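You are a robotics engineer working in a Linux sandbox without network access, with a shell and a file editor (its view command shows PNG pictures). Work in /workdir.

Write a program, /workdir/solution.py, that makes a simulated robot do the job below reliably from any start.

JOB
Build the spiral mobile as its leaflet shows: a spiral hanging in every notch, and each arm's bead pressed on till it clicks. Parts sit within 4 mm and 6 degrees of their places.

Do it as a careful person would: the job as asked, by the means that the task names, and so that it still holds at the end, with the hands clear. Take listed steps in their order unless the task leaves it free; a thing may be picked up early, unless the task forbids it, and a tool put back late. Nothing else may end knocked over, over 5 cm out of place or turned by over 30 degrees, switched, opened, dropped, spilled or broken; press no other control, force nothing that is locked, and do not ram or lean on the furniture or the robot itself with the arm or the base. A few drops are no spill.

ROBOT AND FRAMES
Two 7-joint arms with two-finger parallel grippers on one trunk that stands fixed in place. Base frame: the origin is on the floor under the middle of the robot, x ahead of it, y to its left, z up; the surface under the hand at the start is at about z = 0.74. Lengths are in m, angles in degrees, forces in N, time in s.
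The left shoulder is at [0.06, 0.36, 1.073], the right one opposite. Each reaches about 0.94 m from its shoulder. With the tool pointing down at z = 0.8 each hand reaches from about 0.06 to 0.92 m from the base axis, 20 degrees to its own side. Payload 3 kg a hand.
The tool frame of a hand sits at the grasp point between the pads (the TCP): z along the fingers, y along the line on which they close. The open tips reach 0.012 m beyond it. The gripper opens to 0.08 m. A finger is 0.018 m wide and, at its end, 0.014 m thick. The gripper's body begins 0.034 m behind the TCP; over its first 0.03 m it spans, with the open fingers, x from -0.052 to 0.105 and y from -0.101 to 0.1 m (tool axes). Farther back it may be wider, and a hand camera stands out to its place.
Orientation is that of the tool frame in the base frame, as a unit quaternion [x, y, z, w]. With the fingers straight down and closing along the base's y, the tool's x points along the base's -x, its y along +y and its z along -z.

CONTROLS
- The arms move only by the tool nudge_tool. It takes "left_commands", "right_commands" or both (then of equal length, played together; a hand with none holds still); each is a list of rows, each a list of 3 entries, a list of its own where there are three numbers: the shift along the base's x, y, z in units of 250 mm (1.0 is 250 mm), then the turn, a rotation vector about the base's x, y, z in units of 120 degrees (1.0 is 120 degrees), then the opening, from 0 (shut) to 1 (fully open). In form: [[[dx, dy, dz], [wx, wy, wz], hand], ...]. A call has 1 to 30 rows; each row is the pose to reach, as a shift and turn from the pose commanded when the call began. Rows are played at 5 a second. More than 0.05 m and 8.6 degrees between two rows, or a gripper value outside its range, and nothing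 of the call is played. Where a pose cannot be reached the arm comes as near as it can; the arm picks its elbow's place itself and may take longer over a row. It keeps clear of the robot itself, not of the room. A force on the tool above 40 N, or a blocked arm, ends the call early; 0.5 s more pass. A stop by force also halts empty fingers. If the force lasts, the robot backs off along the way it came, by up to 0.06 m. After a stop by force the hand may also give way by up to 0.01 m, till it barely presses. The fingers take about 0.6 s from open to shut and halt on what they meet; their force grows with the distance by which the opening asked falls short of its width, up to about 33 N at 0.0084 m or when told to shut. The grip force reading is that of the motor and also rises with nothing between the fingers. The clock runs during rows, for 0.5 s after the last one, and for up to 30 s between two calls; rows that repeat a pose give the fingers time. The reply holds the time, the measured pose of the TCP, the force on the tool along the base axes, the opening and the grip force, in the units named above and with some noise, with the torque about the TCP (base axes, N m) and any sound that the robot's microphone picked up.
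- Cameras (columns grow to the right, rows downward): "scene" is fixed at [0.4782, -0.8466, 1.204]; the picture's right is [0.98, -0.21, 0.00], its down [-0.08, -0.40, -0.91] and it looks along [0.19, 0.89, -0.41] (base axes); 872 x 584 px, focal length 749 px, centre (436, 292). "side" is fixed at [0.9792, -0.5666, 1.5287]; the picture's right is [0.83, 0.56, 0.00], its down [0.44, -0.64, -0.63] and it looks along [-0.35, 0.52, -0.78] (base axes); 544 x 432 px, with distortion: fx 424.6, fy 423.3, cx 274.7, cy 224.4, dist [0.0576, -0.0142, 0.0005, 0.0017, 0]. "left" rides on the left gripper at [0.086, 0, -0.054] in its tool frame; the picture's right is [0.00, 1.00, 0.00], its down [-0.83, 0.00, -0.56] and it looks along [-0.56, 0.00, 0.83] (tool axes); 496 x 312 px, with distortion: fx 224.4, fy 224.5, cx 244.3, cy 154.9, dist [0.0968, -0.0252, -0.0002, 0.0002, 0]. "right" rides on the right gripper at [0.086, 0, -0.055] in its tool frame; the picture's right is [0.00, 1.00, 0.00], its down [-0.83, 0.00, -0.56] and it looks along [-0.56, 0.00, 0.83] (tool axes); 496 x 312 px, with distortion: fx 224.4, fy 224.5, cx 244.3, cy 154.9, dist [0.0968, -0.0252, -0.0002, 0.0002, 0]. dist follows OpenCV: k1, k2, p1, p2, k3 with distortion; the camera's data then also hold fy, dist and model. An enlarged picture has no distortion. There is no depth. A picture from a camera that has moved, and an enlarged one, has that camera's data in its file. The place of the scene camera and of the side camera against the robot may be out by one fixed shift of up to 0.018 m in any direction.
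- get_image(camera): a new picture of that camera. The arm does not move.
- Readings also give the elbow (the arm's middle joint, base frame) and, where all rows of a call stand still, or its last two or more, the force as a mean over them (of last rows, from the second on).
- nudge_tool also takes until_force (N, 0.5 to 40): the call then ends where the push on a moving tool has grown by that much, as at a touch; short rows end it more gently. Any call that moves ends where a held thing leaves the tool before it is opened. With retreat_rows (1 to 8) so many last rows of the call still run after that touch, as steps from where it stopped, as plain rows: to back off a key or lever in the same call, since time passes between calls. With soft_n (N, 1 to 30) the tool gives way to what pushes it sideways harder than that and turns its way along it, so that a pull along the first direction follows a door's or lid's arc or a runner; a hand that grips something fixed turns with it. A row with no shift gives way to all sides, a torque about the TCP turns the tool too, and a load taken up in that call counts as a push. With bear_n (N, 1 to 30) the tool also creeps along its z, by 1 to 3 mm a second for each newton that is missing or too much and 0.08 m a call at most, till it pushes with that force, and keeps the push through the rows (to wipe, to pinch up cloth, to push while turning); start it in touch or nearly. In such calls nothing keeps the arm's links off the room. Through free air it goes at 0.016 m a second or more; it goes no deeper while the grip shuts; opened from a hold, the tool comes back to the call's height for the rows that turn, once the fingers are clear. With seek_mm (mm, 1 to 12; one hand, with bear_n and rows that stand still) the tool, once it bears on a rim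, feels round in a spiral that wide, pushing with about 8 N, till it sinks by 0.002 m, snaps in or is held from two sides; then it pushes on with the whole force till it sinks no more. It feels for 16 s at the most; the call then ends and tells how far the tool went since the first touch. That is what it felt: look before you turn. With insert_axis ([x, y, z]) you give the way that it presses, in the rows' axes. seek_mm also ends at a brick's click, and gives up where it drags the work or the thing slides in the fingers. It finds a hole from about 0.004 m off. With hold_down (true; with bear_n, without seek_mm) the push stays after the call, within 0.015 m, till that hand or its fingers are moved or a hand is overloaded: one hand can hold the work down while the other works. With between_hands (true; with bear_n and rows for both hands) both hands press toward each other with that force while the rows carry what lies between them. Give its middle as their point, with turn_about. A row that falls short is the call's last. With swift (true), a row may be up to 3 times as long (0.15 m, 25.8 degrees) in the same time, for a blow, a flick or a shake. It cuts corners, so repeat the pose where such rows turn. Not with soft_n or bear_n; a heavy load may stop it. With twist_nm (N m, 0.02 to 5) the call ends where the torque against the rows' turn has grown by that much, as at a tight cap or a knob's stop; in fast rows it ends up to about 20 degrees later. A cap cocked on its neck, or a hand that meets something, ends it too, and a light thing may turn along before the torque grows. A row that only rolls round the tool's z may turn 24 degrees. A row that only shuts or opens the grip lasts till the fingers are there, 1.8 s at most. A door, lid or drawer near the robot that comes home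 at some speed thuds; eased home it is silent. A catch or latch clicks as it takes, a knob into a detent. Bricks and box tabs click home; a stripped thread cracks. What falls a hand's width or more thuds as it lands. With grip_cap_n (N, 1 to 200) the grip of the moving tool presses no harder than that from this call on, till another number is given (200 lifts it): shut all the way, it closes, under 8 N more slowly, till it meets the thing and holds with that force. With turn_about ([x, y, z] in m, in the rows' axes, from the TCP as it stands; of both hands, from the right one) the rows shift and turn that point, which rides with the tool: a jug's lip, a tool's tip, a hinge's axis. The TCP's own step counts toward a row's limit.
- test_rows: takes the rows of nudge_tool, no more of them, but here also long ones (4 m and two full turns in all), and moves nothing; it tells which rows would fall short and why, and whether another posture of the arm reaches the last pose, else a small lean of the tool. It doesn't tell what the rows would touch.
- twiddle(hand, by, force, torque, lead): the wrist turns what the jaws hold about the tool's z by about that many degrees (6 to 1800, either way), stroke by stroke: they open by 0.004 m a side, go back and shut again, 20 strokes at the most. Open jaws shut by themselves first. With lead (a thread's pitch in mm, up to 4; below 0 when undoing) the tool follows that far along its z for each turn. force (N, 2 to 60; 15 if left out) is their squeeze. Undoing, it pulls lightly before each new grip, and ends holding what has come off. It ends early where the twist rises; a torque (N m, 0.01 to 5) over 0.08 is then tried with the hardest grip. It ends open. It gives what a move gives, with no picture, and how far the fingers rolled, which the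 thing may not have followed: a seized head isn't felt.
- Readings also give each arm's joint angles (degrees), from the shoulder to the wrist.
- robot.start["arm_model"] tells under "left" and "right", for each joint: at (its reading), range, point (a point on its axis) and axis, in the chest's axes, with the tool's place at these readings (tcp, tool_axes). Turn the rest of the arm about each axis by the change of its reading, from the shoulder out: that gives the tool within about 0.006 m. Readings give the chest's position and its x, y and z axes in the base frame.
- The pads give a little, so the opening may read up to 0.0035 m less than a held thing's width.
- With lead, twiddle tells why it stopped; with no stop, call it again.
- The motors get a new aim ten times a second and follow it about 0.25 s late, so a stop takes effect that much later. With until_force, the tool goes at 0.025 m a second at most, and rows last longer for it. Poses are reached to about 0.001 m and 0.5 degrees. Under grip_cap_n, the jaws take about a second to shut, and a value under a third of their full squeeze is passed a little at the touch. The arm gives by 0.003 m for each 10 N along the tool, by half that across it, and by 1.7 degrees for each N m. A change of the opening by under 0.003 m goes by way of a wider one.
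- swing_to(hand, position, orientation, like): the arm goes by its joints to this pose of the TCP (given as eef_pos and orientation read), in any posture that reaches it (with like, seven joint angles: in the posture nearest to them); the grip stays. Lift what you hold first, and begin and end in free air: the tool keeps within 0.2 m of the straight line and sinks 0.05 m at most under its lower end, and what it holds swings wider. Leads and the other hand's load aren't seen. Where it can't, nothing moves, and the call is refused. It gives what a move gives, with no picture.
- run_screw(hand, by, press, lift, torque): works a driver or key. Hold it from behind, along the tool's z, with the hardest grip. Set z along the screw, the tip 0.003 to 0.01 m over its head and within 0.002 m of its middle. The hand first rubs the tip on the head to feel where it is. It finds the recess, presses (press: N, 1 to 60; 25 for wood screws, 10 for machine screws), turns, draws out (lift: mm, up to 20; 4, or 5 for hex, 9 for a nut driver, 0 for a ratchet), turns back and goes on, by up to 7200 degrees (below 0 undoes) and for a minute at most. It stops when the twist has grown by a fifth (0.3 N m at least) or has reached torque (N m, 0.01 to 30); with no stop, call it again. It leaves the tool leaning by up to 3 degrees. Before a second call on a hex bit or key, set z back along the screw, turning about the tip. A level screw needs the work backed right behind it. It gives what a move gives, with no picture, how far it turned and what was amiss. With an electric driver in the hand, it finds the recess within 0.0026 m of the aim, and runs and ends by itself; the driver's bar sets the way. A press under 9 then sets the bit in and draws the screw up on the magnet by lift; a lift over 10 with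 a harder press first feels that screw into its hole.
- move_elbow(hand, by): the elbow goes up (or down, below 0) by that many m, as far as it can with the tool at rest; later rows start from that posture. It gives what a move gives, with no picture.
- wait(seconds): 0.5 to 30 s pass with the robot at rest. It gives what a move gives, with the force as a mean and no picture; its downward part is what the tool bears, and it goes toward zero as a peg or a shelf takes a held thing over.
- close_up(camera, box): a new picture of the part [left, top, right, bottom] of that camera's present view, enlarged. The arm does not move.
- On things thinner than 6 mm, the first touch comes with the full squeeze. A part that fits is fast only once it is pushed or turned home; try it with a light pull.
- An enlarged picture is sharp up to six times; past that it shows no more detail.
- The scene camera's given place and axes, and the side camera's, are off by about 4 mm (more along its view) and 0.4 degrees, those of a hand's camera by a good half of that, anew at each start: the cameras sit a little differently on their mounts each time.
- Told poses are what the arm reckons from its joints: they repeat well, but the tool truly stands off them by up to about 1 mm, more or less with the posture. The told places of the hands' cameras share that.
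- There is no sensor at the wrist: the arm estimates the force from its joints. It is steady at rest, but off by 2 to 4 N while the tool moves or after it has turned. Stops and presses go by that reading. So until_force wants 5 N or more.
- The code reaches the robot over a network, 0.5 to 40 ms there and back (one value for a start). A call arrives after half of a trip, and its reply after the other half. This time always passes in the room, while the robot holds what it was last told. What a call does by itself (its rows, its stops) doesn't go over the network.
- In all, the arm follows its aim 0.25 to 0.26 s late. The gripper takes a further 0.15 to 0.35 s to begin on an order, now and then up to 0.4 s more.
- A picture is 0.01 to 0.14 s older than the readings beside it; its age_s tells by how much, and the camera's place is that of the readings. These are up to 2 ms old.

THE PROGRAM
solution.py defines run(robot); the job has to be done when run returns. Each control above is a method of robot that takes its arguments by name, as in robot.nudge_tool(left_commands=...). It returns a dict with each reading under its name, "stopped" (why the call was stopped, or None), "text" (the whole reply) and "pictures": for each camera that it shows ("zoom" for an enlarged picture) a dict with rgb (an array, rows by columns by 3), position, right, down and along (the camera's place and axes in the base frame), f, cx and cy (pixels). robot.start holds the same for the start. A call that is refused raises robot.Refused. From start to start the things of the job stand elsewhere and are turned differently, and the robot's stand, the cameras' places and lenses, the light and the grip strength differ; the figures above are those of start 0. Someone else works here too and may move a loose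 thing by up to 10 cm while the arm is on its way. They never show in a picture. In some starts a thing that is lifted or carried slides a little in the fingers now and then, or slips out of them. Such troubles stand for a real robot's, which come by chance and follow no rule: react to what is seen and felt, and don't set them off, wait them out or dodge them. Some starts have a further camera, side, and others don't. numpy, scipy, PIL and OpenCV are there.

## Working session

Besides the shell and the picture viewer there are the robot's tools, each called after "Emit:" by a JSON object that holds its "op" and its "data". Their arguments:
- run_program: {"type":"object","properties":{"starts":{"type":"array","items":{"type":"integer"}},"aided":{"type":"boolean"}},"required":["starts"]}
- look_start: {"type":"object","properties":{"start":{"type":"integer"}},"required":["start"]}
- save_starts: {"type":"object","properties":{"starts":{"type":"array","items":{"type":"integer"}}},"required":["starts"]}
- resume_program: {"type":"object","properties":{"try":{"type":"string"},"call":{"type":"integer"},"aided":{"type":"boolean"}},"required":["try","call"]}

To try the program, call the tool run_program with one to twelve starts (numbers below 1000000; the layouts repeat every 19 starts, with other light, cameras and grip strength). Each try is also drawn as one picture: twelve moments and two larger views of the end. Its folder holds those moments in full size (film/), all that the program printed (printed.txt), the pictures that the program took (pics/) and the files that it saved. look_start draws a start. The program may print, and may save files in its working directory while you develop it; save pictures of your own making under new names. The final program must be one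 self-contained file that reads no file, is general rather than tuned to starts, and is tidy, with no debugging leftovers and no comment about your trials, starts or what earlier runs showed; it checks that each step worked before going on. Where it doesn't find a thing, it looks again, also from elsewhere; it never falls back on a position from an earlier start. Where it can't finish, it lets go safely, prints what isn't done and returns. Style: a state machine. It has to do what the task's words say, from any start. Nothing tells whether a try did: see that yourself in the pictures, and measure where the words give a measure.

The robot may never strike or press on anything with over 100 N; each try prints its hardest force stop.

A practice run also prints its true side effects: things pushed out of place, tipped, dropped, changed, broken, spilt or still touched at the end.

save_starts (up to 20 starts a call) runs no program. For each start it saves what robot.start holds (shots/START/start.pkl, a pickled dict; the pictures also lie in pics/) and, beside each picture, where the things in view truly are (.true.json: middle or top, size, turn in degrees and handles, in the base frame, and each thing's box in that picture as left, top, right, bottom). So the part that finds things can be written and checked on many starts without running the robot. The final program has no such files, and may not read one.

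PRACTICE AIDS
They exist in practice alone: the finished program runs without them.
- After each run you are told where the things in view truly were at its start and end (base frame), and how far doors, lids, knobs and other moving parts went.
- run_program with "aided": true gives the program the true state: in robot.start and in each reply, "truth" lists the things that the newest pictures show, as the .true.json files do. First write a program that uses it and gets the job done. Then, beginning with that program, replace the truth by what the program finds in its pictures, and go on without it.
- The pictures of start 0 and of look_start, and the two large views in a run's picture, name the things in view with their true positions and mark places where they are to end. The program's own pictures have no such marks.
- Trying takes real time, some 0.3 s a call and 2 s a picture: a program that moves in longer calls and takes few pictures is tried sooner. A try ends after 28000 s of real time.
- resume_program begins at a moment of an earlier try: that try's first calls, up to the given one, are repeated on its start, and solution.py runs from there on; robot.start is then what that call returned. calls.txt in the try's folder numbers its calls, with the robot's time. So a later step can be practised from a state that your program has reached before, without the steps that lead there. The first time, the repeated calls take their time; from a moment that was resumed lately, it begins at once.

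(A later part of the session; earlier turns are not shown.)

```bash
cd /workdir; cat src/e_plan.py
```

```text
# ---------------------------------------------------------------- reach and clearance

def balls(points, radius):
    points = np.atleast_2d(points)
    return np.c_[points, np.broadcast_to(radius, len(points))]


def carried(pose, body):
    return np.c_[pose(body[:, :3]), body[:, 3]]


def gap_between(a, b):
    if not len(a) or not len(b):
        return 1.0
    return float(np.min(distance.cdist(a[:, :3], b[:, :3]) - a[:, 3:] - b[:, 3]))


# The forearm bulges toward the other arm. Its balls: back from the wrist, to that side, radius.
FOREARM = np.array([[0, 0, 0.058], [0, 0.045, 0.058], [0, 0.08, 0.056], [0.05, 0.085, 0.048], [0.10, 0.075, 0.046],
                    [0.15, 0.06, 0.052], [0.20, 0.02, 0.062], [0.25, 0, 0.06], [0.30, 0, 0.06]])
WRIST = np.vstack([balls(np.outer(np.linspace(-0.135, -0.28, 5), Z), 0.051), balls(corners((0,), (-0.068, 0.068), (-0.122,)), 0.026)])
PALM = np.vstack([balls(corners((0,), np.linspace(-0.075, 0.075, 5), (-0.06, -0.08)), 0.034),
                  balls([[0.092, 0, -0.064], [0.06, 0, -0.085], [-0.03, 0, -0.083]], 0.026)])


class Chain:
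    """The joints of one arm, from the robot's own model."""

    def __init__(self, model, chest):
        self.at, self.limits = np.array(model["at"]), np.array(model["range"])
        self.points, self.axes = chest(model["point"]), unit(model["axis"]) @ chest.R.T
        self.tool = chest * Pose(model["tcp"], np.array(model["tool_axes"]).T)
        self.shoulder = self.points[0]
        self.back = np.sign(self.axes[4] @ (self.points[3] - self.points[4]))
        self.inward = -np.sign(self.shoulder[1] * self.axes[1, 1])

    def forward(self, q):
        """The tool's pose, and a point and the axis of each joint."""
        R, p, points, axes = np.eye(3), np.zeros(3), np.empty((7, 3)), np.empty((7, 3))
        for k in range(7):
            points[k], axes[k] = R @ self.points[k] + p, R @ self.axes[k]
            R = R @ turn(self.axes[k] * (q[k] - self.at[k]))
            p = points[k] - R @ self.points[k]
        return Pose(p, R) * self.tool, points, axes

    def links(self, q):
        """The tool's pose, and balls that cover the arm from the shoulder to the wrist."""
        tool, points, axes = self.forward(q)
        forearm = points[4] + FOREARM[:, :2] @ [self.back * axes[4], self.inward * axes[5]]
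        return tool, np.vstack([balls(np.linspace(points[0], points[2], 5), 0.075),
                                balls(points[3] + np.outer((-0.055, 0, 0.055), axes[3]), 0.065),
                                balls(forearm, FOREARM[:, 2]), balls((points[4] + tool(-Z * 0.207)) / 2, 0.054)])

    def body(self, q, opening):
        """Balls that cover the arm and its hand."""
        tool, links = self.links(q)
        fingers = balls(corners((0,), np.array([-1, 1]) * (opening / 2 + 0.01), (0, -0.02)), 0.017)
        return np.vstack([links, carried(tool, np.vstack([WRIST, PALM, fingers]))])

    def margin(self, q):
        """How many degrees a posture keeps from the joints' limits and from a stretched elbow."""
        return min(np.min(q - self.limits[:, 0]), np.min(self.limits[:, 1] - q), q[3] - 40)

    def solve(self, goal, q, settle=0):
        """The posture near q that reaches the goal, or None. Settling steps ease it away from the limits."""
        middle, half = self.limits.mean(1), np.ptp(self.limits, axis=1) / 2
        for k in range(settle + 25):
            tool, points, axes = self.forward(q)
            error = np.r_[goal.p - tool.p, 0.3 * np.radians(turn_of(goal.R @ tool.R.T))]
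            if k >= settle and norm(error) < 3e-4:
                return q if self.margin(q) > 6 else None
            J = np.vstack([np.cross(axes, tool.p - points).T, 0.3 * axes.T])
            inverse = J.T @ np.linalg.inv(J @ J.T + 2e-4 * np.eye(6))
            ease = -(k < settle) * (0.3 * ((q - middle) / half) ** 7 + 0.003 * np.eye(7)[2] * q[2])
            step = inverse @ error + ease - inverse @ (J @ ease)
            q = np.clip(q + np.degrees(step) * min(1, 0.35 / (np.abs(step).max() + 1e-9)), *self.limits.T)
        return None

    def swung(self, q):
        """This posture, and then those for the same tool pose with the elbow ever further out."""
        goal = self.forward(q)[0]
        for _ in range(6):
            yield q
            tool, points, axes = self.forward(q)
            free = np.linalg.svd(np.vstack([np.cross(axes, tool.p - points).T, axes.T]))[2][-1]
            out = np.cross(Z, goal.p - self.shoulder) * self.shoulder[1]
            q = self.solve(goal, q + 15 * free * np.sign((self.forward(q + free)[1][3] - points[3]) @ out))
            if q is None:
                return

    def posture(self, goal, *then):
        """A posture for the goal, elbow up, from which the further poses are reached too; or None."""
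        flange = goal(-Z * 0.207) - self.shoulder
        if norm(flange) > 0.8:
            return None
        best, best_merit = None, -1e9
        for twist, bend in ((0, 55), (-100, 70), (100, 70)):
            q = np.array([azimuth_of(flange) * self.axes[0, 2], 20, 0, 110, twist, bend, 0.0])
            tool, _, axes = self.forward(q)
            q[6] = np.clip(wrap(turn_of(goal.R @ tool.R.T) @ axes[6] + 45) - 45, *(self.limits[6] + [10, -10]))
            path = [self.solve(goal, q, 14)]
            for pose in then:
                path.append(None if path[-1] is None else self.solve(pose, path[-1]))
            if path[-1] is not None:
                merit = min(min(self.margin(q), 30, np.hypot(q[5], 0.3 * q[4])) for q in path) - abs(path[0][2]) / 10
                if merit > best_merit:
                    best, best_merit = path[0], merit
            if best_merit > 12 or (twist == 0 and goal.R[2, 2] < -0.95):
                break
        return best


def block(xs, ys, zs, pitch=0.0):
    low, high = np.sort([xs, ys, zs], axis=1).T
    return (low + high) / 2, (high - low) / 2, turn(Y * pitch)


HAND_BLOCKS = [block((-0.023, 0.023), (-0.101, 0.101), (-0.050, -0.034)),
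               block((-0.031, 0.031), (-0.103, 0.103), (-0.105, -0.050)),
               block((-0.053, 0.0), (-0.04, 0.04), (-0.104, -0.062)),
               block((0.083, 0.103), (-0.013, 0.013), (-0.078, -0.050), -45),
               block((0.027, 0.088), (-0.007, 0.007), (-0.0925, -0.0805), -26)]


FINGER = np.array([[0.0, 0.0145, -0.008, 0.012], [0.007, 0.0175, -0.013, -0.008], [0.007, 0.0205, -0.02, -0.013],
                   [0.007, 0.0235, -0.027, -0.02], [0.007, 0.027, -0.034, -0.027]])


def hand_gap(tool, opening, obstacles):
    """The least distance from a hand, with its camera and wrist, to the obstacles' balls and the table."""
    gap = min(tool(middle)[2] - np.abs(tool.R[2] @ R) @ half for middle, half, R in HAND_BLOCKS) - TABLE
    local = carried(tool.inverse(), obstacles)
    local = local[np.linalg.norm(local[:, :3] + Z * 0.14, axis=1) - local[:, 3] < 0.25]
    if not len(local):
        return min(gap, 0.1)
    for middle, half, R in HAND_BLOCKS:
        outside = np.maximum(np.abs((local[:, :3] - middle) @ R) - half, 0)
        gap = min(gap, np.min(np.linalg.norm(outside, axis=1) - local[:, 3]))
    x, y, z = np.abs(local[:, :1]), np.abs(local[:, 1:2]) - opening / 2, local[:, 2:3]
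    outside = np.sqrt(np.maximum(x - 0.0095, 0) ** 2 + (y - np.clip(y, *FINGER.T[:2])) ** 2 + (z - np.clip(z, *FINGER.T[2:])) ** 2)
    return min(gap, np.min(outside - local[:, 3:]), gap_between(WRIST, local))


def links_gap(links, obstacles):
    """The same for the arm from the elbow on, less a margin for its own choice of posture."""
    links = links[5:]
    return min(gap_between(links, obstacles), np.min(links[:, 2] - links[:, 3]) - TABLE) - 0.006


SIGNS = corners((-1, 0, 1), (-1, 0, 1), (-1, 0, 1))
BODIES = {
    "foot": np.vstack([balls(around(-Z * 0.008, r, n), 0.008) for r, n in ((0.063, 40), (0.04, 16))]
                      + [balls(around(-Z * 0.022, 0.063, 40), 0.008)]),
    "post": balls(np.linspace(-Z * 0.08, Z * 0.08, 17), 0.0115),
    "hub": np.vstack([balls(SIGNS * (HUB / 2 - 0.006), 0.007), balls(np.zeros(3), 0.022)]),
    "arm": balls(np.linspace(X * 0.003, X * 0.117, 20), 0.0045),
    "spiral": np.vstack([balls(np.linspace(-X * (COIL_FROM + 0.012), -X * (COIL_TO - 0.012), 9), COIL_R + 0.0005),
                         balls(around(np.zeros(3), RING_R, 10), 0.004)]),
    "bead": balls(np.zeros(3), BEAD_R),
    "leaflet": balls(np.array([Y * y + CARD_UP * up + X * 0.008 for y in np.linspace(-0.2, 0.2, 21)
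                               for up in np.linspace(0.005, CARD_HIGH - 0.01, 16)]), 0.011),
}


def body_of(things):
    return np.vstack([np.zeros((0, 4))] + [carried(thing.pose, BODIES[thing.kind]) for thing in things])


class Mobile:
    """What is built so far. Arm k sticks out of the hub's face at the hub's yaw + 90 k degrees."""

    def __init__(self, foot):
        self.foot, self.post, self.hub = foot, None, None
        self.arms, self.spirals, self.beads = set(), set(), set()

    def turned(self, yaw):
        """How it would stand, upright, with the hub at this yaw."""
        mobile = Mobile(flat(self.foot.p, yaw))
        mobile.post = mobile.seat_of_post()
        mobile.hub = mobile.seat_of_hub()
        mobile.arms, mobile.spirals, mobile.beads = self.arms, self.spirals, self.beads
        return mobile

    def when_due(self, kind, place, yaw):
        """How it will stand at that place when it is the turn of a part of this kind."""
        mobile = Mobile(flat(place)).turned(yaw)
        if kind in ("spiral", "bead"):
            mobile.arms, mobile.spirals = set(range(4)), set(product(range(4), NOTCH))
        if kind == "hub":
            mobile.hub = None
        return self if kind == "post" else mobile

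    def stand(self, post):
        """Takes in where the post was seen; the foot is under it."""
        self.post, self.foot = post, flat([*post(Z * (SOCKET_DEPTH - POST[2]) / 2)[:2], self.foot.p[2]], post.yaw)

    def settle(self, hub):
        """Takes in where the hub was seen; the post leans to it."""
        self.hub = hub
        self.post = Pose(self.seat_of_post().p + (hub.p - self.foot.p) * [0.5, 0.5, 0], hub.R)

    def seat_of_post(self):
        return self.foot * Pose(Z * (POST[2] / 2 - SOCKET_DEPTH))

    def seat_of_hub(self):
        return self.post * Pose(Z * (POST[2] / 2 - HUB_DEPTH + HUB[2] / 2))

    def seat_of_arm(self, k, droop=0.0):
        bottom = Pose(X * (HUB[0] / 2 - BORE_DEPTH) + Z * BORE_UP, turn(Y * droop))
        return self.hub * flat((0, 0, 0), 90 * k) * bottom * flat(X * ARM_LEN, 180)

    def arm(self, k):
        return self.seat_of_arm(k, 2.5)

    def parts(self):
        parts = [Thing(kind, pose) for kind, pose in (("foot", self.foot), ("post", self.post), ("hub", self.hub)) if pose]
        parts += [Thing("arm", self.arm(k)) for k in self.arms]
        parts += [Thing("spiral", hanging(self.arm(k), NOTCH[notch])) for k, notch in self.spirals]
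        return parts + [Thing("bead", bead_seat(self.arm(k))) for k in self.beads]


def hanging(arm, along, drop=RING_R - RING_TUBE - NOTCH_R):
    """The pose of a spiral whose ring is around the arm, so far from its tip and so far under its axis."""
    inward = heading(arm.yaw)
    return Pose(arm(X * along) - Z * drop, np.c_[Z, np.cross(-inward, Z), -inward])


def bead_seat(arm):
    return arm * Pose(X * (PIN_LEN - BEAD_LIES), np.c_[Z, Y, -X])


def lowest(R):
    """The height of the TCP at which the tips of a tool with these axes just clear the table."""
    return TABLE + 0.001 + np.abs(R[2]) @ [0.008, 0.02, 0.0125]


def grasps(thing, for_use):
    """Ways to take a lying part, best first, as (tool pose, openings): to build it in, or merely to move it."""
    pose, yaw, ways = thing.pose, thing.pose.yaw, []

    def add(point, azimuths, tilts, ahead, openings, cost=0.0, rise=0.0):
        for azimuth in azimuths:
            for tilt in tilts:
                R = lean(azimuth, tilt, ahead)
                effort = cost + abs(tilt - tilts[0]) / 10 + abs(wrap(azimuth)) / 150
                ways.append((effort, Pose([*point[:2], max(point[2] + rise, lowest(R))], R), openings))

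    if thing.kind == "post":
        for along in (pose.R[:, 2], -pose.R[:, 2]):
            for shift in (0.0, -0.015, 0.015, -0.03):
                if for_use:
                    add(pose.p + along * shift, [azimuth_of(along)], (35, 28, 20), True, (0.04, 0.03), abs(shift) * 60)
                else:
                    add(pose.p + along * shift, [azimuth_of(along)], (0, 10, 18), False, (0.04, 0.03), abs(shift) * 60)
    elif thing.kind == "hub":
        for ahead in (False, True):
            add(pose.p, yaw + np.arange(0, 360, 90), (0, 8, 15, 22), ahead, (0.078, 0.068), 1.0 * ahead, 0.009)
    elif thing.kind == "arm":
        tilts = (15, 8, 0, 20) if pose.p[2] > TABLE + ARM_LIES / 2 else (0,)
        add(pose(X * 0.0505), [yaw], tilts, False, (0.024, 0.018), rise=0.0025)
        if not for_use:
            add(pose(X * 0.0505), [yaw + 180], tilts, False, (0.024, 0.018), 1.0, 0.0025)
    elif thing.kind == "spiral":
        if for_use:
            add(pose(-X * 0.045), [yaw], (0, 5, 10), True, (0.046, 0.04, 0.035))
        for back in () if for_use else (0.07, 0.09, 0.11):
            for ahead in (True, False):
                add(pose(-X * back), [yaw, yaw + 180], (0, 10, 20, 28), ahead, (0.046, 0.04, 0.035), back * 20 + 0.5 * (not ahead))
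    else:
        add(pose.p, np.arange(0, 360, 30), (0,), True, (0.04, 0.03))
        add(pose.p, np.arange(0, 360, 30), (0, 8, 15), False, (0.04, 0.03), 0.3)
        if not for_use:
            add(pose.p, np.arange(-60, 61, 30), (22, 30), True, (0.04, 0.03), 2.5)
    return [way[1:] for way in sorted(ways, key=lambda way: way[0])]


HOVER = 0.11
Grasp = namedtuple("Grasp", "tool opening posture gap")


def check_grasp(chain, tool, openings, obstacles, least=0.002, posture=None):
    """The grasp with its clearance, if the hand gets there straight from above, in the given posture or any; else None."""
    gaps = [hand_gap(tool, opening, obstacles) for opening in openings]
    opening, gap = next(way for way in zip(openings, gaps) if way[1] > min(0.004, max(gaps) - 0.001))
    hover = tool.shifted(Z * HOVER)
    for height in np.arange(0.02, 0.22, 0.02):
        if gap < least:
            return None
        gap = min(gap, hand_gap(tool.shifted(Z * height), opening, obstacles))
    first = chain.posture(hover, tool) if posture is None else chain.solve(hover, posture)
    if first is None or gap < least:
        return None
    best, best_gap = None, least
    for q in chain.swung(first) if posture is None else [first]:
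        low = chain.solve(tool, q)
        if low is None or best_gap > 0.02:
            break
        arm_gap = min(links_gap(chain.links(between)[1], obstacles) for between in np.linspace(low, q, 3))
        if arm_gap > best_gap:
            best, best_gap = q, arm_gap
    return None if best is None else Grasp(tool, opening, best, min(gap, best_gap))


def best_grasp(chain, thing, for_use, obstacles, accept=lambda tool: True):
    """The first grasp with ample clearance, or else the clearest one."""
    best = None
    for tool, openings in grasps(thing, for_use):
        grasp = check_grasp(chain, tool, openings, obstacles, best.gap + 0.002 if best else 0.002)
        if grasp and accept(tool):
            best = grasp
            if best.gap > 0.006:
                break
    return best


class Floor:
    """A map of where the table is bare, apart from the mobile's own parts."""
    CELL, LOW = 0.005, np.array([0.3, -0.7])

    def __init__(self):
        self.grid = corners(0.3 + self.CELL * np.arange(150), -0.7 + self.CELL * np.arange(280), (TABLE,))
        self.bare = np.zeros(len(self.grid), bool)
        self.distance = self.from_edge = None

    def add(self, classes):
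        seen = classes.view.shows(self.grid, 2) & (np.linalg.norm(self.grid - classes.view.pose.p, axis=1) < 0.6)
        at = np.rint(classes.view.project(self.grid[seen])).astype(int)
        self.bare[seen] |= (classes.grey & (classes.value > 0.4))[at[:, 1], at[:, 0]]

    def finish(self, things, foot, leaflet):
        bare = self.bare.copy()
        for x, y, z, radius in body_of([thing for thing in things if thing.pose.p[2] < TABLE + ARM_LIES - 0.002 or thing.kind == "hub"]):
            bare |= np.hypot(self.grid[:, 0] - x, self.grid[:, 1] - y) < radius + 0.008 + 0.6 * (z - TABLE)
        bare |= np.linalg.norm((self.grid - foot.p)[:, :2], axis=1) < FOOT_R
        if leaflet:
            local = leaflet.pose.inverse()(self.grid)
            bare &= (local[:, 0] < 0) | (np.abs(local[:, 1]) > CARD_HALF)
        bare = ndimage.binary_closing(bare.reshape(150, 280), np.ones((2, 2)))
        self.distance, self.from_edge = (ndimage.distance_transform_edt(np.pad(mask, 1))[1:-1, 1:-1] * self.CELL
                                         for mask in (bare, ndimage.binary_fill_holes(bare)))

    def read(self, chart, points):
        at = (np.asarray(points)[..., :2] - self.LOW) / self.CELL
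        return ndimage.map_coordinates(chart, np.moveaxis(np.atleast_2d(at), -1, 0), order=1)

    def room(self, points):
        """The distance from these points to the table's edge or to the nearest foreign thing."""
        return self.read(self.distance, points)

    def inland(self, points):
        return self.read(self.from_edge, points)


def off_path(points, a, b):
    """The level distances of points from the straight way between a and b."""
    points, a, way = np.atleast_2d(points)[:, :2], a[:2], (b - a)[:2]
    share = np.clip((points - a) @ way / (way @ way + 1e-9), 0, 1)
    return np.linalg.norm(points - a - np.outer(share, way), axis=1)


def room_to_take(thing, places):
    """How far these places are from the hand and wrist that take a part, beyond what the mobile needs there."""
    grip, side, needed = {"spiral": (-0.045, 1, 0.175), "arm": (0.05, -1, 0.155), "bead": (0, 1, 0.165), "hub": (0, -1, 0.125)}[thing.kind]
    grip = thing.pose(X * grip)
    return off_path(places, grip, grip + 0.09 * unit([0.06, 0.36 * side, grip[2]] - grip)) - needed


def in_the_way(thing, start, place, margin=0.0):
    """Whether a part lies where the foot is drawn along, or too near the mobile to be picked up later."""
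    body = body_of([thing])
    return np.min(off_path(body, start, place) - body[:, 3]) < FOOT_R + 0.008 + margin or room_to_take(thing, place)[0] < margin


def choose_place(chain, floor, things, foot, leaflet):
    """Where the mobile is best built: in reach, over the table, and clear of the parts that are still to be picked."""
    places = corners(np.arange(0.57, 0.78, 0.01), np.arange(-0.22, 0.16, 0.01), (foot.p[2],))
    places = places[np.linalg.norm((places - chain.shoulder)[:, :2], axis=1) < 0.735]
    room = floor.room(np.linspace(foot.p, places, 12))
    cost = 3 * np.linalg.norm(places - foot.p, axis=1)
    cost += 100 * ((room.min(0) < np.minimum(FOOT_R + 0.005, room[0] - 0.003)) | (room[-1] < FOOT_R + 0.015))
    cost += 4 * np.mean([floor.room(places - X * back) < 0.01 for back in np.arange(0.12, 0.2, 0.01)], 0)
    if leaflet:
        cost += 100 * np.maximum(0, 0.14 + leaflet.pose.inverse()(places)[:, 0])
    for thing in things:
        if thing.kind != "post":
            moving = {"bead": 0.4, "hub": 0.7, "spiral": 3.0, "arm": 20.0}[thing.kind]
            cramped = {"spiral": 1 - room_to_take(thing, places) / 0.06, "arm": 1 - room_to_take(thing, places) / 0.03}.get(thing.kind, 0)
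            cost += np.where([in_the_way(thing, foot.p, place) for place in places], moving, 1.5 * np.maximum(cramped, 0) ** 2)
    return places[np.argmin(cost)]
```

```bash
cd /workdir; cat src/f_hand.py src/g_world.py
```

```text
# ---------------------------------------------------------------- the hands

OPEN, FREE = 0.08, 0.04
GRIPPED = {"post": (0.014, 0.021), "hub": (0.052, 0.060), "arm": (0.004, 0.0095), "spiral": (0.018, 0.032),
           "bead": (0.015, 0.0215)}


class Trouble(Exception):
    """Something went wrong that a fresh try may mend."""


class Refusal(Trouble):
    """The robot declined a call, and nothing moved."""


class Link:
    """The robot with its latest readings, and a count of the clicks that it has heard."""

    def __init__(self, robot):
        self.robot, self.reading, self.clicks = robot, robot.start, 0

    def call(self, control, **arguments):
        try:
            reply = getattr(self.robot, control)(**arguments)
        except self.robot.Refused as refusal:
            raise Refusal(f"{control} was refused: {refusal}")
        if "left_eef_pos" in reply:
            self.reading = reply
        self.clicks += any(line.startswith("heard") and "snap" in line for line in reply["text"].splitlines())
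        return reply


class Hand:
    """One arm with its gripper and camera. What it holds is a Thing whose pose is in the tool's frame."""

    def __init__(self, link, name):
        start = link.reading
        self.link, self.name, self.lens = link, name, start["pictures"][name]
        self.chain = Chain(start["arm_model"][name], Pose(start["chest position"], np.array(start["chest axes"]).T))
        self.camera = self.pose.inverse() * View(self.lens).pose
        self.mount, self.white, self.random = Pose(), np.ones(3), np.random.default_rng(0)
        self.aim, self.held, self.taken_from, self.resting = OPEN, None, None, np.zeros((0, 4))
        self.commanded = self.pose.p

    def read(self, what):
        return np.array(self.link.reading[f"{self.name}_{what}"], float)

    @property
    def pose(self):
        return Pose(self.read("eef_pos"), Rotation.from_quat(self.read("orientation")).as_matrix())

    @property
    def load(self):
        """The held part as it stands in the room."""
        return self.held.at(self.pose * self.held.pose)

    def body(self):
        return np.vstack([self.chain.body(self.read("joint angles"), self.read("opening")), body_of([self.load] if self.held else [])])

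    def look(self, points=None, margin=0.006, mask_fingers=True):
        """A picture from the hand's camera, enlarged around these points."""
        lens, size = self.lens, np.array(self.lens["rgb"].shape[1::-1], float)
        middle, share = size / 2, 1.0
        if points is not None:
            local = (self.pose * self.camera).inverse()(np.atleast_2d(points))
            local = (local[:, None] + margin * corners((-1, 1), (-1, 1), (0,))).reshape(-1, 3)
            rays = np.c_[np.clip(local[:, :2] / np.maximum(local[:, 2:], 0.01), -1.2, 1.2), np.ones(len(local))]
            matrix = np.array([[lens["f"], 0, lens["cx"]], [0, lens.get("fy", lens["f"]), lens["cy"]], [0, 0, 1]])
            pixels = cv2.projectPoints(rays, np.zeros(3), np.zeros(3), matrix, np.array(lens.get("dist", np.zeros(5)), float))[0]
            pixels = np.clip(pixels[:, 0], 0, size)
            share = np.clip(np.max(np.ptp(pixels, axis=0) / size), 1 / 6, 1)
            middle = np.clip((pixels.min(0) + pixels.max(0)) / 2, share * size / 2, size - share * size / 2)
        box = np.clip(np.r_[middle - share * size / 2, middle + share * size / 2], 0, np.r_[size, size])
        picture = self.link.call("close_up", camera=self.name, box=box.tolist())["pictures"]["zoom"]
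        return View(picture, self.mount, self.white, self.pose, self.read("opening") if mask_fingers else None)

    def calibrate(self):
        """Finds how the camera truly sits, from the finger pads in its picture. Tells whether it could."""
        self.mount = Pose()
        views = [self.look(self.pose([0.004, side * 0.045, -0.003]), 0.018, False) for side in (1, -1)]
        x, support = fit(pad_outline, [0.0025] * 3 + [0.2] * 3, views)
        if support > 0.7:
            self.mount = Pose().stepped(x)
        return support > 0.7

    def checked(self, reply, commanded):
        """The reply of a move, unless the held part has left the fingers.

        Rows count from the commanded place, about which the reached one scatters; so that place is tracked.
        """
        lag = commanded - self.pose.p
        self.commanded = self.pose.p + lag * (0.7 if norm(lag) < 0.002 and not reply["stopped"] else 0)
        if self.held and self.read("opening") < GRIPPED[self.held.kind][0]:
            lost, self.held = self.held.name, None
            raise Trouble(f"the {lost} slipped out of the {self.name} hand")
        return reply

    def play(self, steps, **options):
        rows = [[(np.asarray(shift) / 0.25).tolist(), (np.asarray(spin) / 120).tolist(), self.aim / OPEN]
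                for shift, spin in steps]
        reply = self.link.call("nudge_tool", **{f"{self.name}_commands": rows}, **options)
        return self.checked(reply, self.commanded + steps[-1][0])

    def step(self, shift, spin=np.zeros(3), pace=0.025, touch=None):
        """Moves on smoothly by a shift and a turn, or till it feels a touch of that force. Gives the last reply."""
        rows = max(norm(shift) / pace, norm(spin) / 4, 2)
        calls = int(np.ceil(rows / 29))
        time = np.linspace(0, 1, int(np.ceil(rows / calls)) + 1)[1:]
        steps = [(shift * share, spin * share) for share in time ** 2 * (3 - 2 * time) / calls]
        for _ in range(calls):
            reply = self.play(steps, **({"until_force": touch} if touch else {}))
            if reply["stopped"]:
                if not touch:
                    raise Trouble(f"the {self.name} hand was stopped on its way")
                break
        return reply

    def go(self, goal, pace=0.025, touch=None):
        """Goes straight to a pose. Tells whether a touch ended the way before."""
        for _ in range(3):
            shift, spin = goal.p - self.commanded, turn_of(goal.R @ self.pose.R.T)
            if norm(shift) < 0.0006 and norm(spin) < 0.6:
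                break
            if self.step(shift, spin, pace, touch)["stopped"]:
                return True
        if norm(goal.p - self.pose.p) > 0.004:
            raise Trouble(f"the {self.name} hand fell short of its aim")
        return False

    def grip(self, opening, force=200):
        if opening != self.aim or not opening:
            self.aim, self.held = opening, None
            self.play([(np.zeros(3), np.zeros(3))] * (1 if opening else 3), grip_cap_n=force)

    def seek(self, direction, force, width):
        """Feels round for a hole that the held part just missed."""
        return self.play([(np.zeros(3), np.zeros(3))] * 5, bear_n=force, seek_mm=width, insert_axis=direction.tolist())

    def wiggle(self, axis, width):
        """Circles ever wider about a level axis, and comes back."""
        path = circle(np.zeros(3), Z, np.cross(Z, axis), np.linspace(0.4, 1, 25)[:, None] * width, np.arange(25) * 40)[0]
        self.play([(shift, np.zeros(3)) for shift in [*path, np.zeros(3)]])

    def clearance(self, q, obstacles):
        tool, links = self.chain.links(q)
        front = np.vstack([balls(tool.p, 0.013), body_of([self.held.at(tool * self.held.pose)] if self.held else [])])
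        return min(hand_gap(tool, max(self.aim, self.read("opening")), obstacles), links_gap(links, obstacles),
                   gap_between(front, obstacles), np.min(front[:, 2] - front[:, 3]) - TABLE)

    def free_air(self, q, obstacles, level=0.0):
        """The lowest posture straight above this one, and the level, that is well clear of all; or else the clearest."""
        start, first = self.chain.forward(q)[0], self.clearance(q, obstacles)
        best, best_gap = q, first
        for height in np.arange(0.02, 0.27, 0.02):
            low = start.p[2] + height < level + 0.01
            q = self.chain.solve(start.shifted(Z * height), q) if best_gap < FREE or low else None
            gap = -1 if q is None else self.clearance(q, obstacles)
            if gap < min(0.001, first - 0.003):
                break
            if gap > best_gap + 0.002 or (low and gap > FREE):
                best, best_gap = q, gap
        return best

    def detours(self, start, target):
        """Chains of postures from start to target: straight, then raised or swung out, then at random."""
        yield [start, target]
        outward = SIDE[self.name] * self.chain.axes[0, 2]
        for lift, aside in ((10, 0), (20, 0), (10, 15), (32, 0), (22, 25), (0, 25), (35, 40)):
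            for stops in ((0.5,), (0.12, 0.88)):
                detour = np.array([aside * outward, -lift, 0, 0, 0, 0, 0])
                yield [start, *(start + (target - start) * stop + detour for stop in stops), target]
        for spread in np.linspace(8, 30, 150):
            stops = np.sort(self.random.random(self.random.integers(1, 3)))
            yield [start, *(start + (target - start) * stop + self.random.normal(0, spread, 7) for stop in stops), target]

    def carrying_ways(self, start, target, hazard):
        """Chains of postures that keep a load low and over bare table, the best first."""
        a, b = (self.chain.forward(q)[0].p for q in (start, target))
        time = np.linspace(0, 1, 13)[:, None]
        bows = corners(np.linspace(-0.12, 0.12, 7), np.linspace(-0.12, 0.12, 5), (0, 0.05, 0.1))
        paths = [a + (b - a) * time + 4 * time * (1 - time) * bow for bow in bows]
        paths.sort(key=lambda path: hazard(path[1:]) @ np.linalg.norm(np.diff(path, axis=0), axis=1))
        for path, early in product(paths[:60], (1.0, 2.0, 0.5)):
            route = [start]
            for place, share in zip(path[1:-1], time[1:-1, 0] ** early):
                q = start + (target - start) * share
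                q = self.chain.solve(Pose(place, self.chain.forward(q)[0].R), q)
                if q is None or np.max(np.abs(q - route[-1])) > 45:
                    break
                route.append(q)
            else:
                yield route + [target]

    def routes(self, target, obstacles, hazard):
        """Those ways to a posture that keep well clear of the obstacles, and after them the narrower ones."""
        start, narrow = self.read("joint angles"), []
        ends = [(self.chain.forward(q)[0].p, self.clearance(q, obstacles)) for q in (start, target)]
        needed = min([0.012] + [end_gap - 0.002 for _, end_gap in ends])
        for route in chained(self.carrying_ways(start, target, hazard) if self.held else (), self.detours(start, target)):
            if any(self.chain.margin(q) < 6 for q in route[1:-1]):
                continue
            slack = 1.0
            for q in np.vstack([np.linspace(a, b, 2 + int(np.max(np.abs(b - a) * [3, 3, 2, 3, 1.5, 1.5, 1]) / 7))
                                for a, b in zip(route, route[1:])]):
                gap, place = self.clearance(q, obstacles), self.chain.forward(q)[0].p
                wanted = min([0.8 * FREE] + [end_gap - 0.006 + 0.2 * norm(place - end) for end, end_gap in ends])
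                slack = min(slack, gap - wanted)
                if gap < min(needed, wanted):
                    break
            else:
                if slack >= 0:
                    yield route
                else:
                    narrow.append((slack, route))
        yield from (route for _, route in sorted(narrow, key=lambda found: -found[0]))

    def swing_to(self, q):
        tool = self.chain.forward(q)[0]
        reply = self.link.call("swing_to", hand=self.name, position=tool.p.tolist(), like=q.tolist(),
                               orientation=Rotation.from_matrix(tool.R).as_quat().tolist())
        if self.checked(reply, tool.p)["stopped"]:
            raise Trouble(f"the {self.name} hand was stopped on its way")

    def swing(self, route):
        for a, b in zip(route, route[1:]):
            for q in np.linspace(a, b, 2 + int(np.max(np.abs(b - a) / [50, 40, 60, 50, 70, 60, 130])))[1:]:
                self.swing_to(q)

    def glide(self, route):
        """Follows a route slowly, by rows, and sets the elbow right where the robot has chosen another."""
        fine = np.vstack([np.linspace(a, b, 2 + int(np.max(np.abs(b - a))))[1:] for a, b in zip(route, route[1:])])
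        stops, last = [], self.pose
        for q, tool in zip(fine, (self.chain.forward(q)[0] for q in fine)):
            if norm(tool.p - last.p) > 0.016 or norm(turn_of(tool.R @ last.R.T)) > 4.5:
                stops.append(q)
                last = tool
        for piece in np.array_split(stops + [fine[-1]], 1 + len(stops) // 12):
            tools = [self.chain.forward(q)[0] for q in piece]
            if self.play([(tool.p - self.commanded, turn_of(tool.R @ self.pose.R.T)) for tool in tools])["stopped"]:
                raise Trouble(f"the {self.name} hand was stopped on its way")
            if np.max(np.abs(self.read("joint angles") - piece[-1])) > 8:
                self.swing_to(piece[-1])

    def cross_to(self, target, obstacles, hazard):
        """Takes the first clear route that the robot accepts."""
        for refused in range(8):
            routes = list(islice(self.routes(target, obstacles, hazard), refused + 1))
            if routes:
                with suppress(Refusal):
                    return self.glide(routes[-1]) if self.held else self.swing(routes[-1])
            if len(routes) <= refused:
                break
        raise Trouble(f"the {self.name} hand finds no clear way")

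    def travel(self, goal, posture, obstacles, hazard):
        """Goes up into free air, over to the goal in the given posture, and down to it."""
        here, above = self.read("joint angles"), self.free_air(posture, obstacles)
        level = self.chain.forward(above)[0].p[2] if self.held else 0
        rise = self.chain.forward(self.free_air(here, obstacles, level))[0].p[2] - self.chain.forward(here)[0].p[2]
        if rise > 0.01:
            self.step(Z * rise, pace=0.015)
        self.cross_to(above, obstacles, hazard)
        self.go(goal.shifted(Z * (self.pose.p[2] - goal.p[2]) * (above is not posture)))
        if above is not posture and self.go(goal, touch=12):
            raise Trouble(f"the {self.name} hand met something on its way down")


# ---------------------------------------------------------------- what lies where

PARTS = {"post": 1, "hub": 1, "arm": 4, "orange spiral": 4,
         **{f"{colour} {kind}": 1 for colour in COLOURS for kind in ("spiral", "bead")}}
TRUNK = balls(corners((-0.11,), (0,), np.arange(0.75, 1.6, 0.06)), 0.06)
SPINES = {"post": np.linspace(-Z * 0.08, Z * 0.08, 12), "hub": around(np.zeros(3), 0.015, 8),
          "arm": np.linspace(X * 0.012, X * 0.118, 16), "spiral": np.linspace(-X * 0.04, -X * 0.12, 12),
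          "bead": around(np.zeros(3), 0.004, 6)}


class World:
    """The loose parts, the leaflet, the bare table and the mobile, as last seen."""

    def __init__(self):
        self.things, self.feet, self.leaflet, self.mobile, self.floor = [], [], None, None, Floor()

    def named(self, name):
        return [thing for thing in self.things if thing.name == name]

    def like(self, thing):
        return [old for old in self.named(thing.name) if norm(old.middle - thing.middle) < 0.02]

    def forget(self, thing):
        self.things = [old for old in self.things if old not in self.like(thing)]

    def foot(self):
        """The pose of the foot that most pictures agree on, if one was seen."""
        def votes(foot):
            return foot.merit + sum(norm(other.pose.p - foot.pose.p) < 0.01 for other in self.feet) - 2 * abs(foot.pose.p[1])
        return max(self.feet, key=votes).pose if self.feet else None

    def standing(self, mobile=None):
        """The balls of the mobile, widened by its play, and of the leaflet."""
        mobile = mobile or self.mobile
        body = body_of(mobile.parts() if mobile else [])
        body[:, 3] += np.clip((body[:, 2] - TABLE - FOOT_H) * 0.04, 0, 0.006)
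        return np.vstack([body, body_of([self.leaflet] if self.leaflet else [])])

    def obstacles(self, but=None, mobile=None):
        things = [thing for thing in self.things if not but or thing not in self.like(but)]
        return np.vstack([body_of(things), self.standing(mobile), TRUNK])

    def hazard(self, points):
        """How bad it would be to drop something at these points."""
        plan = body_of(self.things + self.mobile.parts()) * [1, 1, 0, 1]
        room = np.minimum(self.floor.room(points), np.min(distance.cdist(points * [1, 1, 0], plan[:, :3]) - plan[:, 3], 1))
        near_edge = np.clip(1 - self.floor.inland(points) / 0.08, 0, 1)
        return 1 + 6 * (points[:, 2] - TABLE) + 3 * np.clip(1 - room / 0.05, 0, 1) + 15 * near_edge ** 2

    def in_sight(self, point, eye, screens):
        if self.leaflet and behind_leaflet(self.leaflet, point, eye):
            return False
        return not screened(point, eye, screens)[0]

    def take_in(self, view, mapping=False):
        """Brings the list of things up to date with a picture. Gives those that it shows."""
        classes, eye, screens = Classes(view), view.pose.p, view.screens
        if mapping:
            self.floor.add(classes)
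            self.feet += [foot for foot in find_feet(classes) if self.in_sight(foot.pose.p, eye, screens)]
        for leaflet in find_leaflets(classes):
            if self.leaflet is None or leaflet.merit > self.leaflet.merit:
                self.leaflet = leaflet
        if self.mobile and self.mobile.post:
            screens = np.vstack([screens, body_of(self.mobile.parts()[1:]) + [0, 0, 0, 0.004]])
        for thing in list(self.things):
            spine = thing.pose(SPINES[thing.kind])
            if (view.shows(spine).all() and norm(thing.middle - eye) < 0.5 and not screened(spine, eye, screens).any()
                    and classes.share(classes.grey, spine) > 0.8):
                self.things.remove(thing)
        seen = [thing for finder in FINDERS for thing in finder(classes)
                if 0.36 < thing.middle[0] < 1.0 and abs(thing.middle[1]) < 0.62 and self.in_sight(thing.middle, eye, screens)]
        for thing in seen:
            same = self.like(thing)
            thing.merit *= min(1.0, 0.35 / norm(thing.middle - eye))
            if not same or thing.merit > 0.8 * same[0].merit:
                self.forget(thing)
                self.things.append(thing)
        if self.leaflet and mapping:
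            self.things = [thing for thing in self.things if not behind_leaflet(self.leaflet, thing.middle, eye)]
        return seen

    def spots(self, thing, place):
        """Free places to lay a part, clear of the way from the foot to the given place; the nearest first."""
        others = body_of([other for other in self.things if other not in self.like(thing)])
        found, height = [], TABLE + ARM_R if thing.kind == "arm" else thing.middle[2]
        for spin in (0,) if thing.kind == "bead" else (0, 30, -30, 60, -60, 90, -90):
            lying = thing.at(Pose((0, 0, 0), turn(Z * spin) @ thing.pose.R))
            body = body_of([lying]) - np.r_[lying.middle, 0]
            middles = corners(np.arange(0.44, 0.8, 0.02), np.arange(-0.46, 0.47, 0.02), (height,))
            for middle in middles[self.floor.room(middles) > 0.03]:
                there = body + np.r_[middle, 0]
                if np.min(self.floor.room(there) - there[:, 3]) > 0.018 and gap_between(there, others) > 0.022:
                    spot = lying.at(lying.pose.shifted(middle - lying.middle))
                    if not in_the_way(spot, self.mobile.foot.p, place, 0.012):
                        found.append((norm(middle - thing.middle) + abs(spin) / 600, spot))
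        return [spot for _, spot in sorted(found, key=lambda spot: spot[0])]
```

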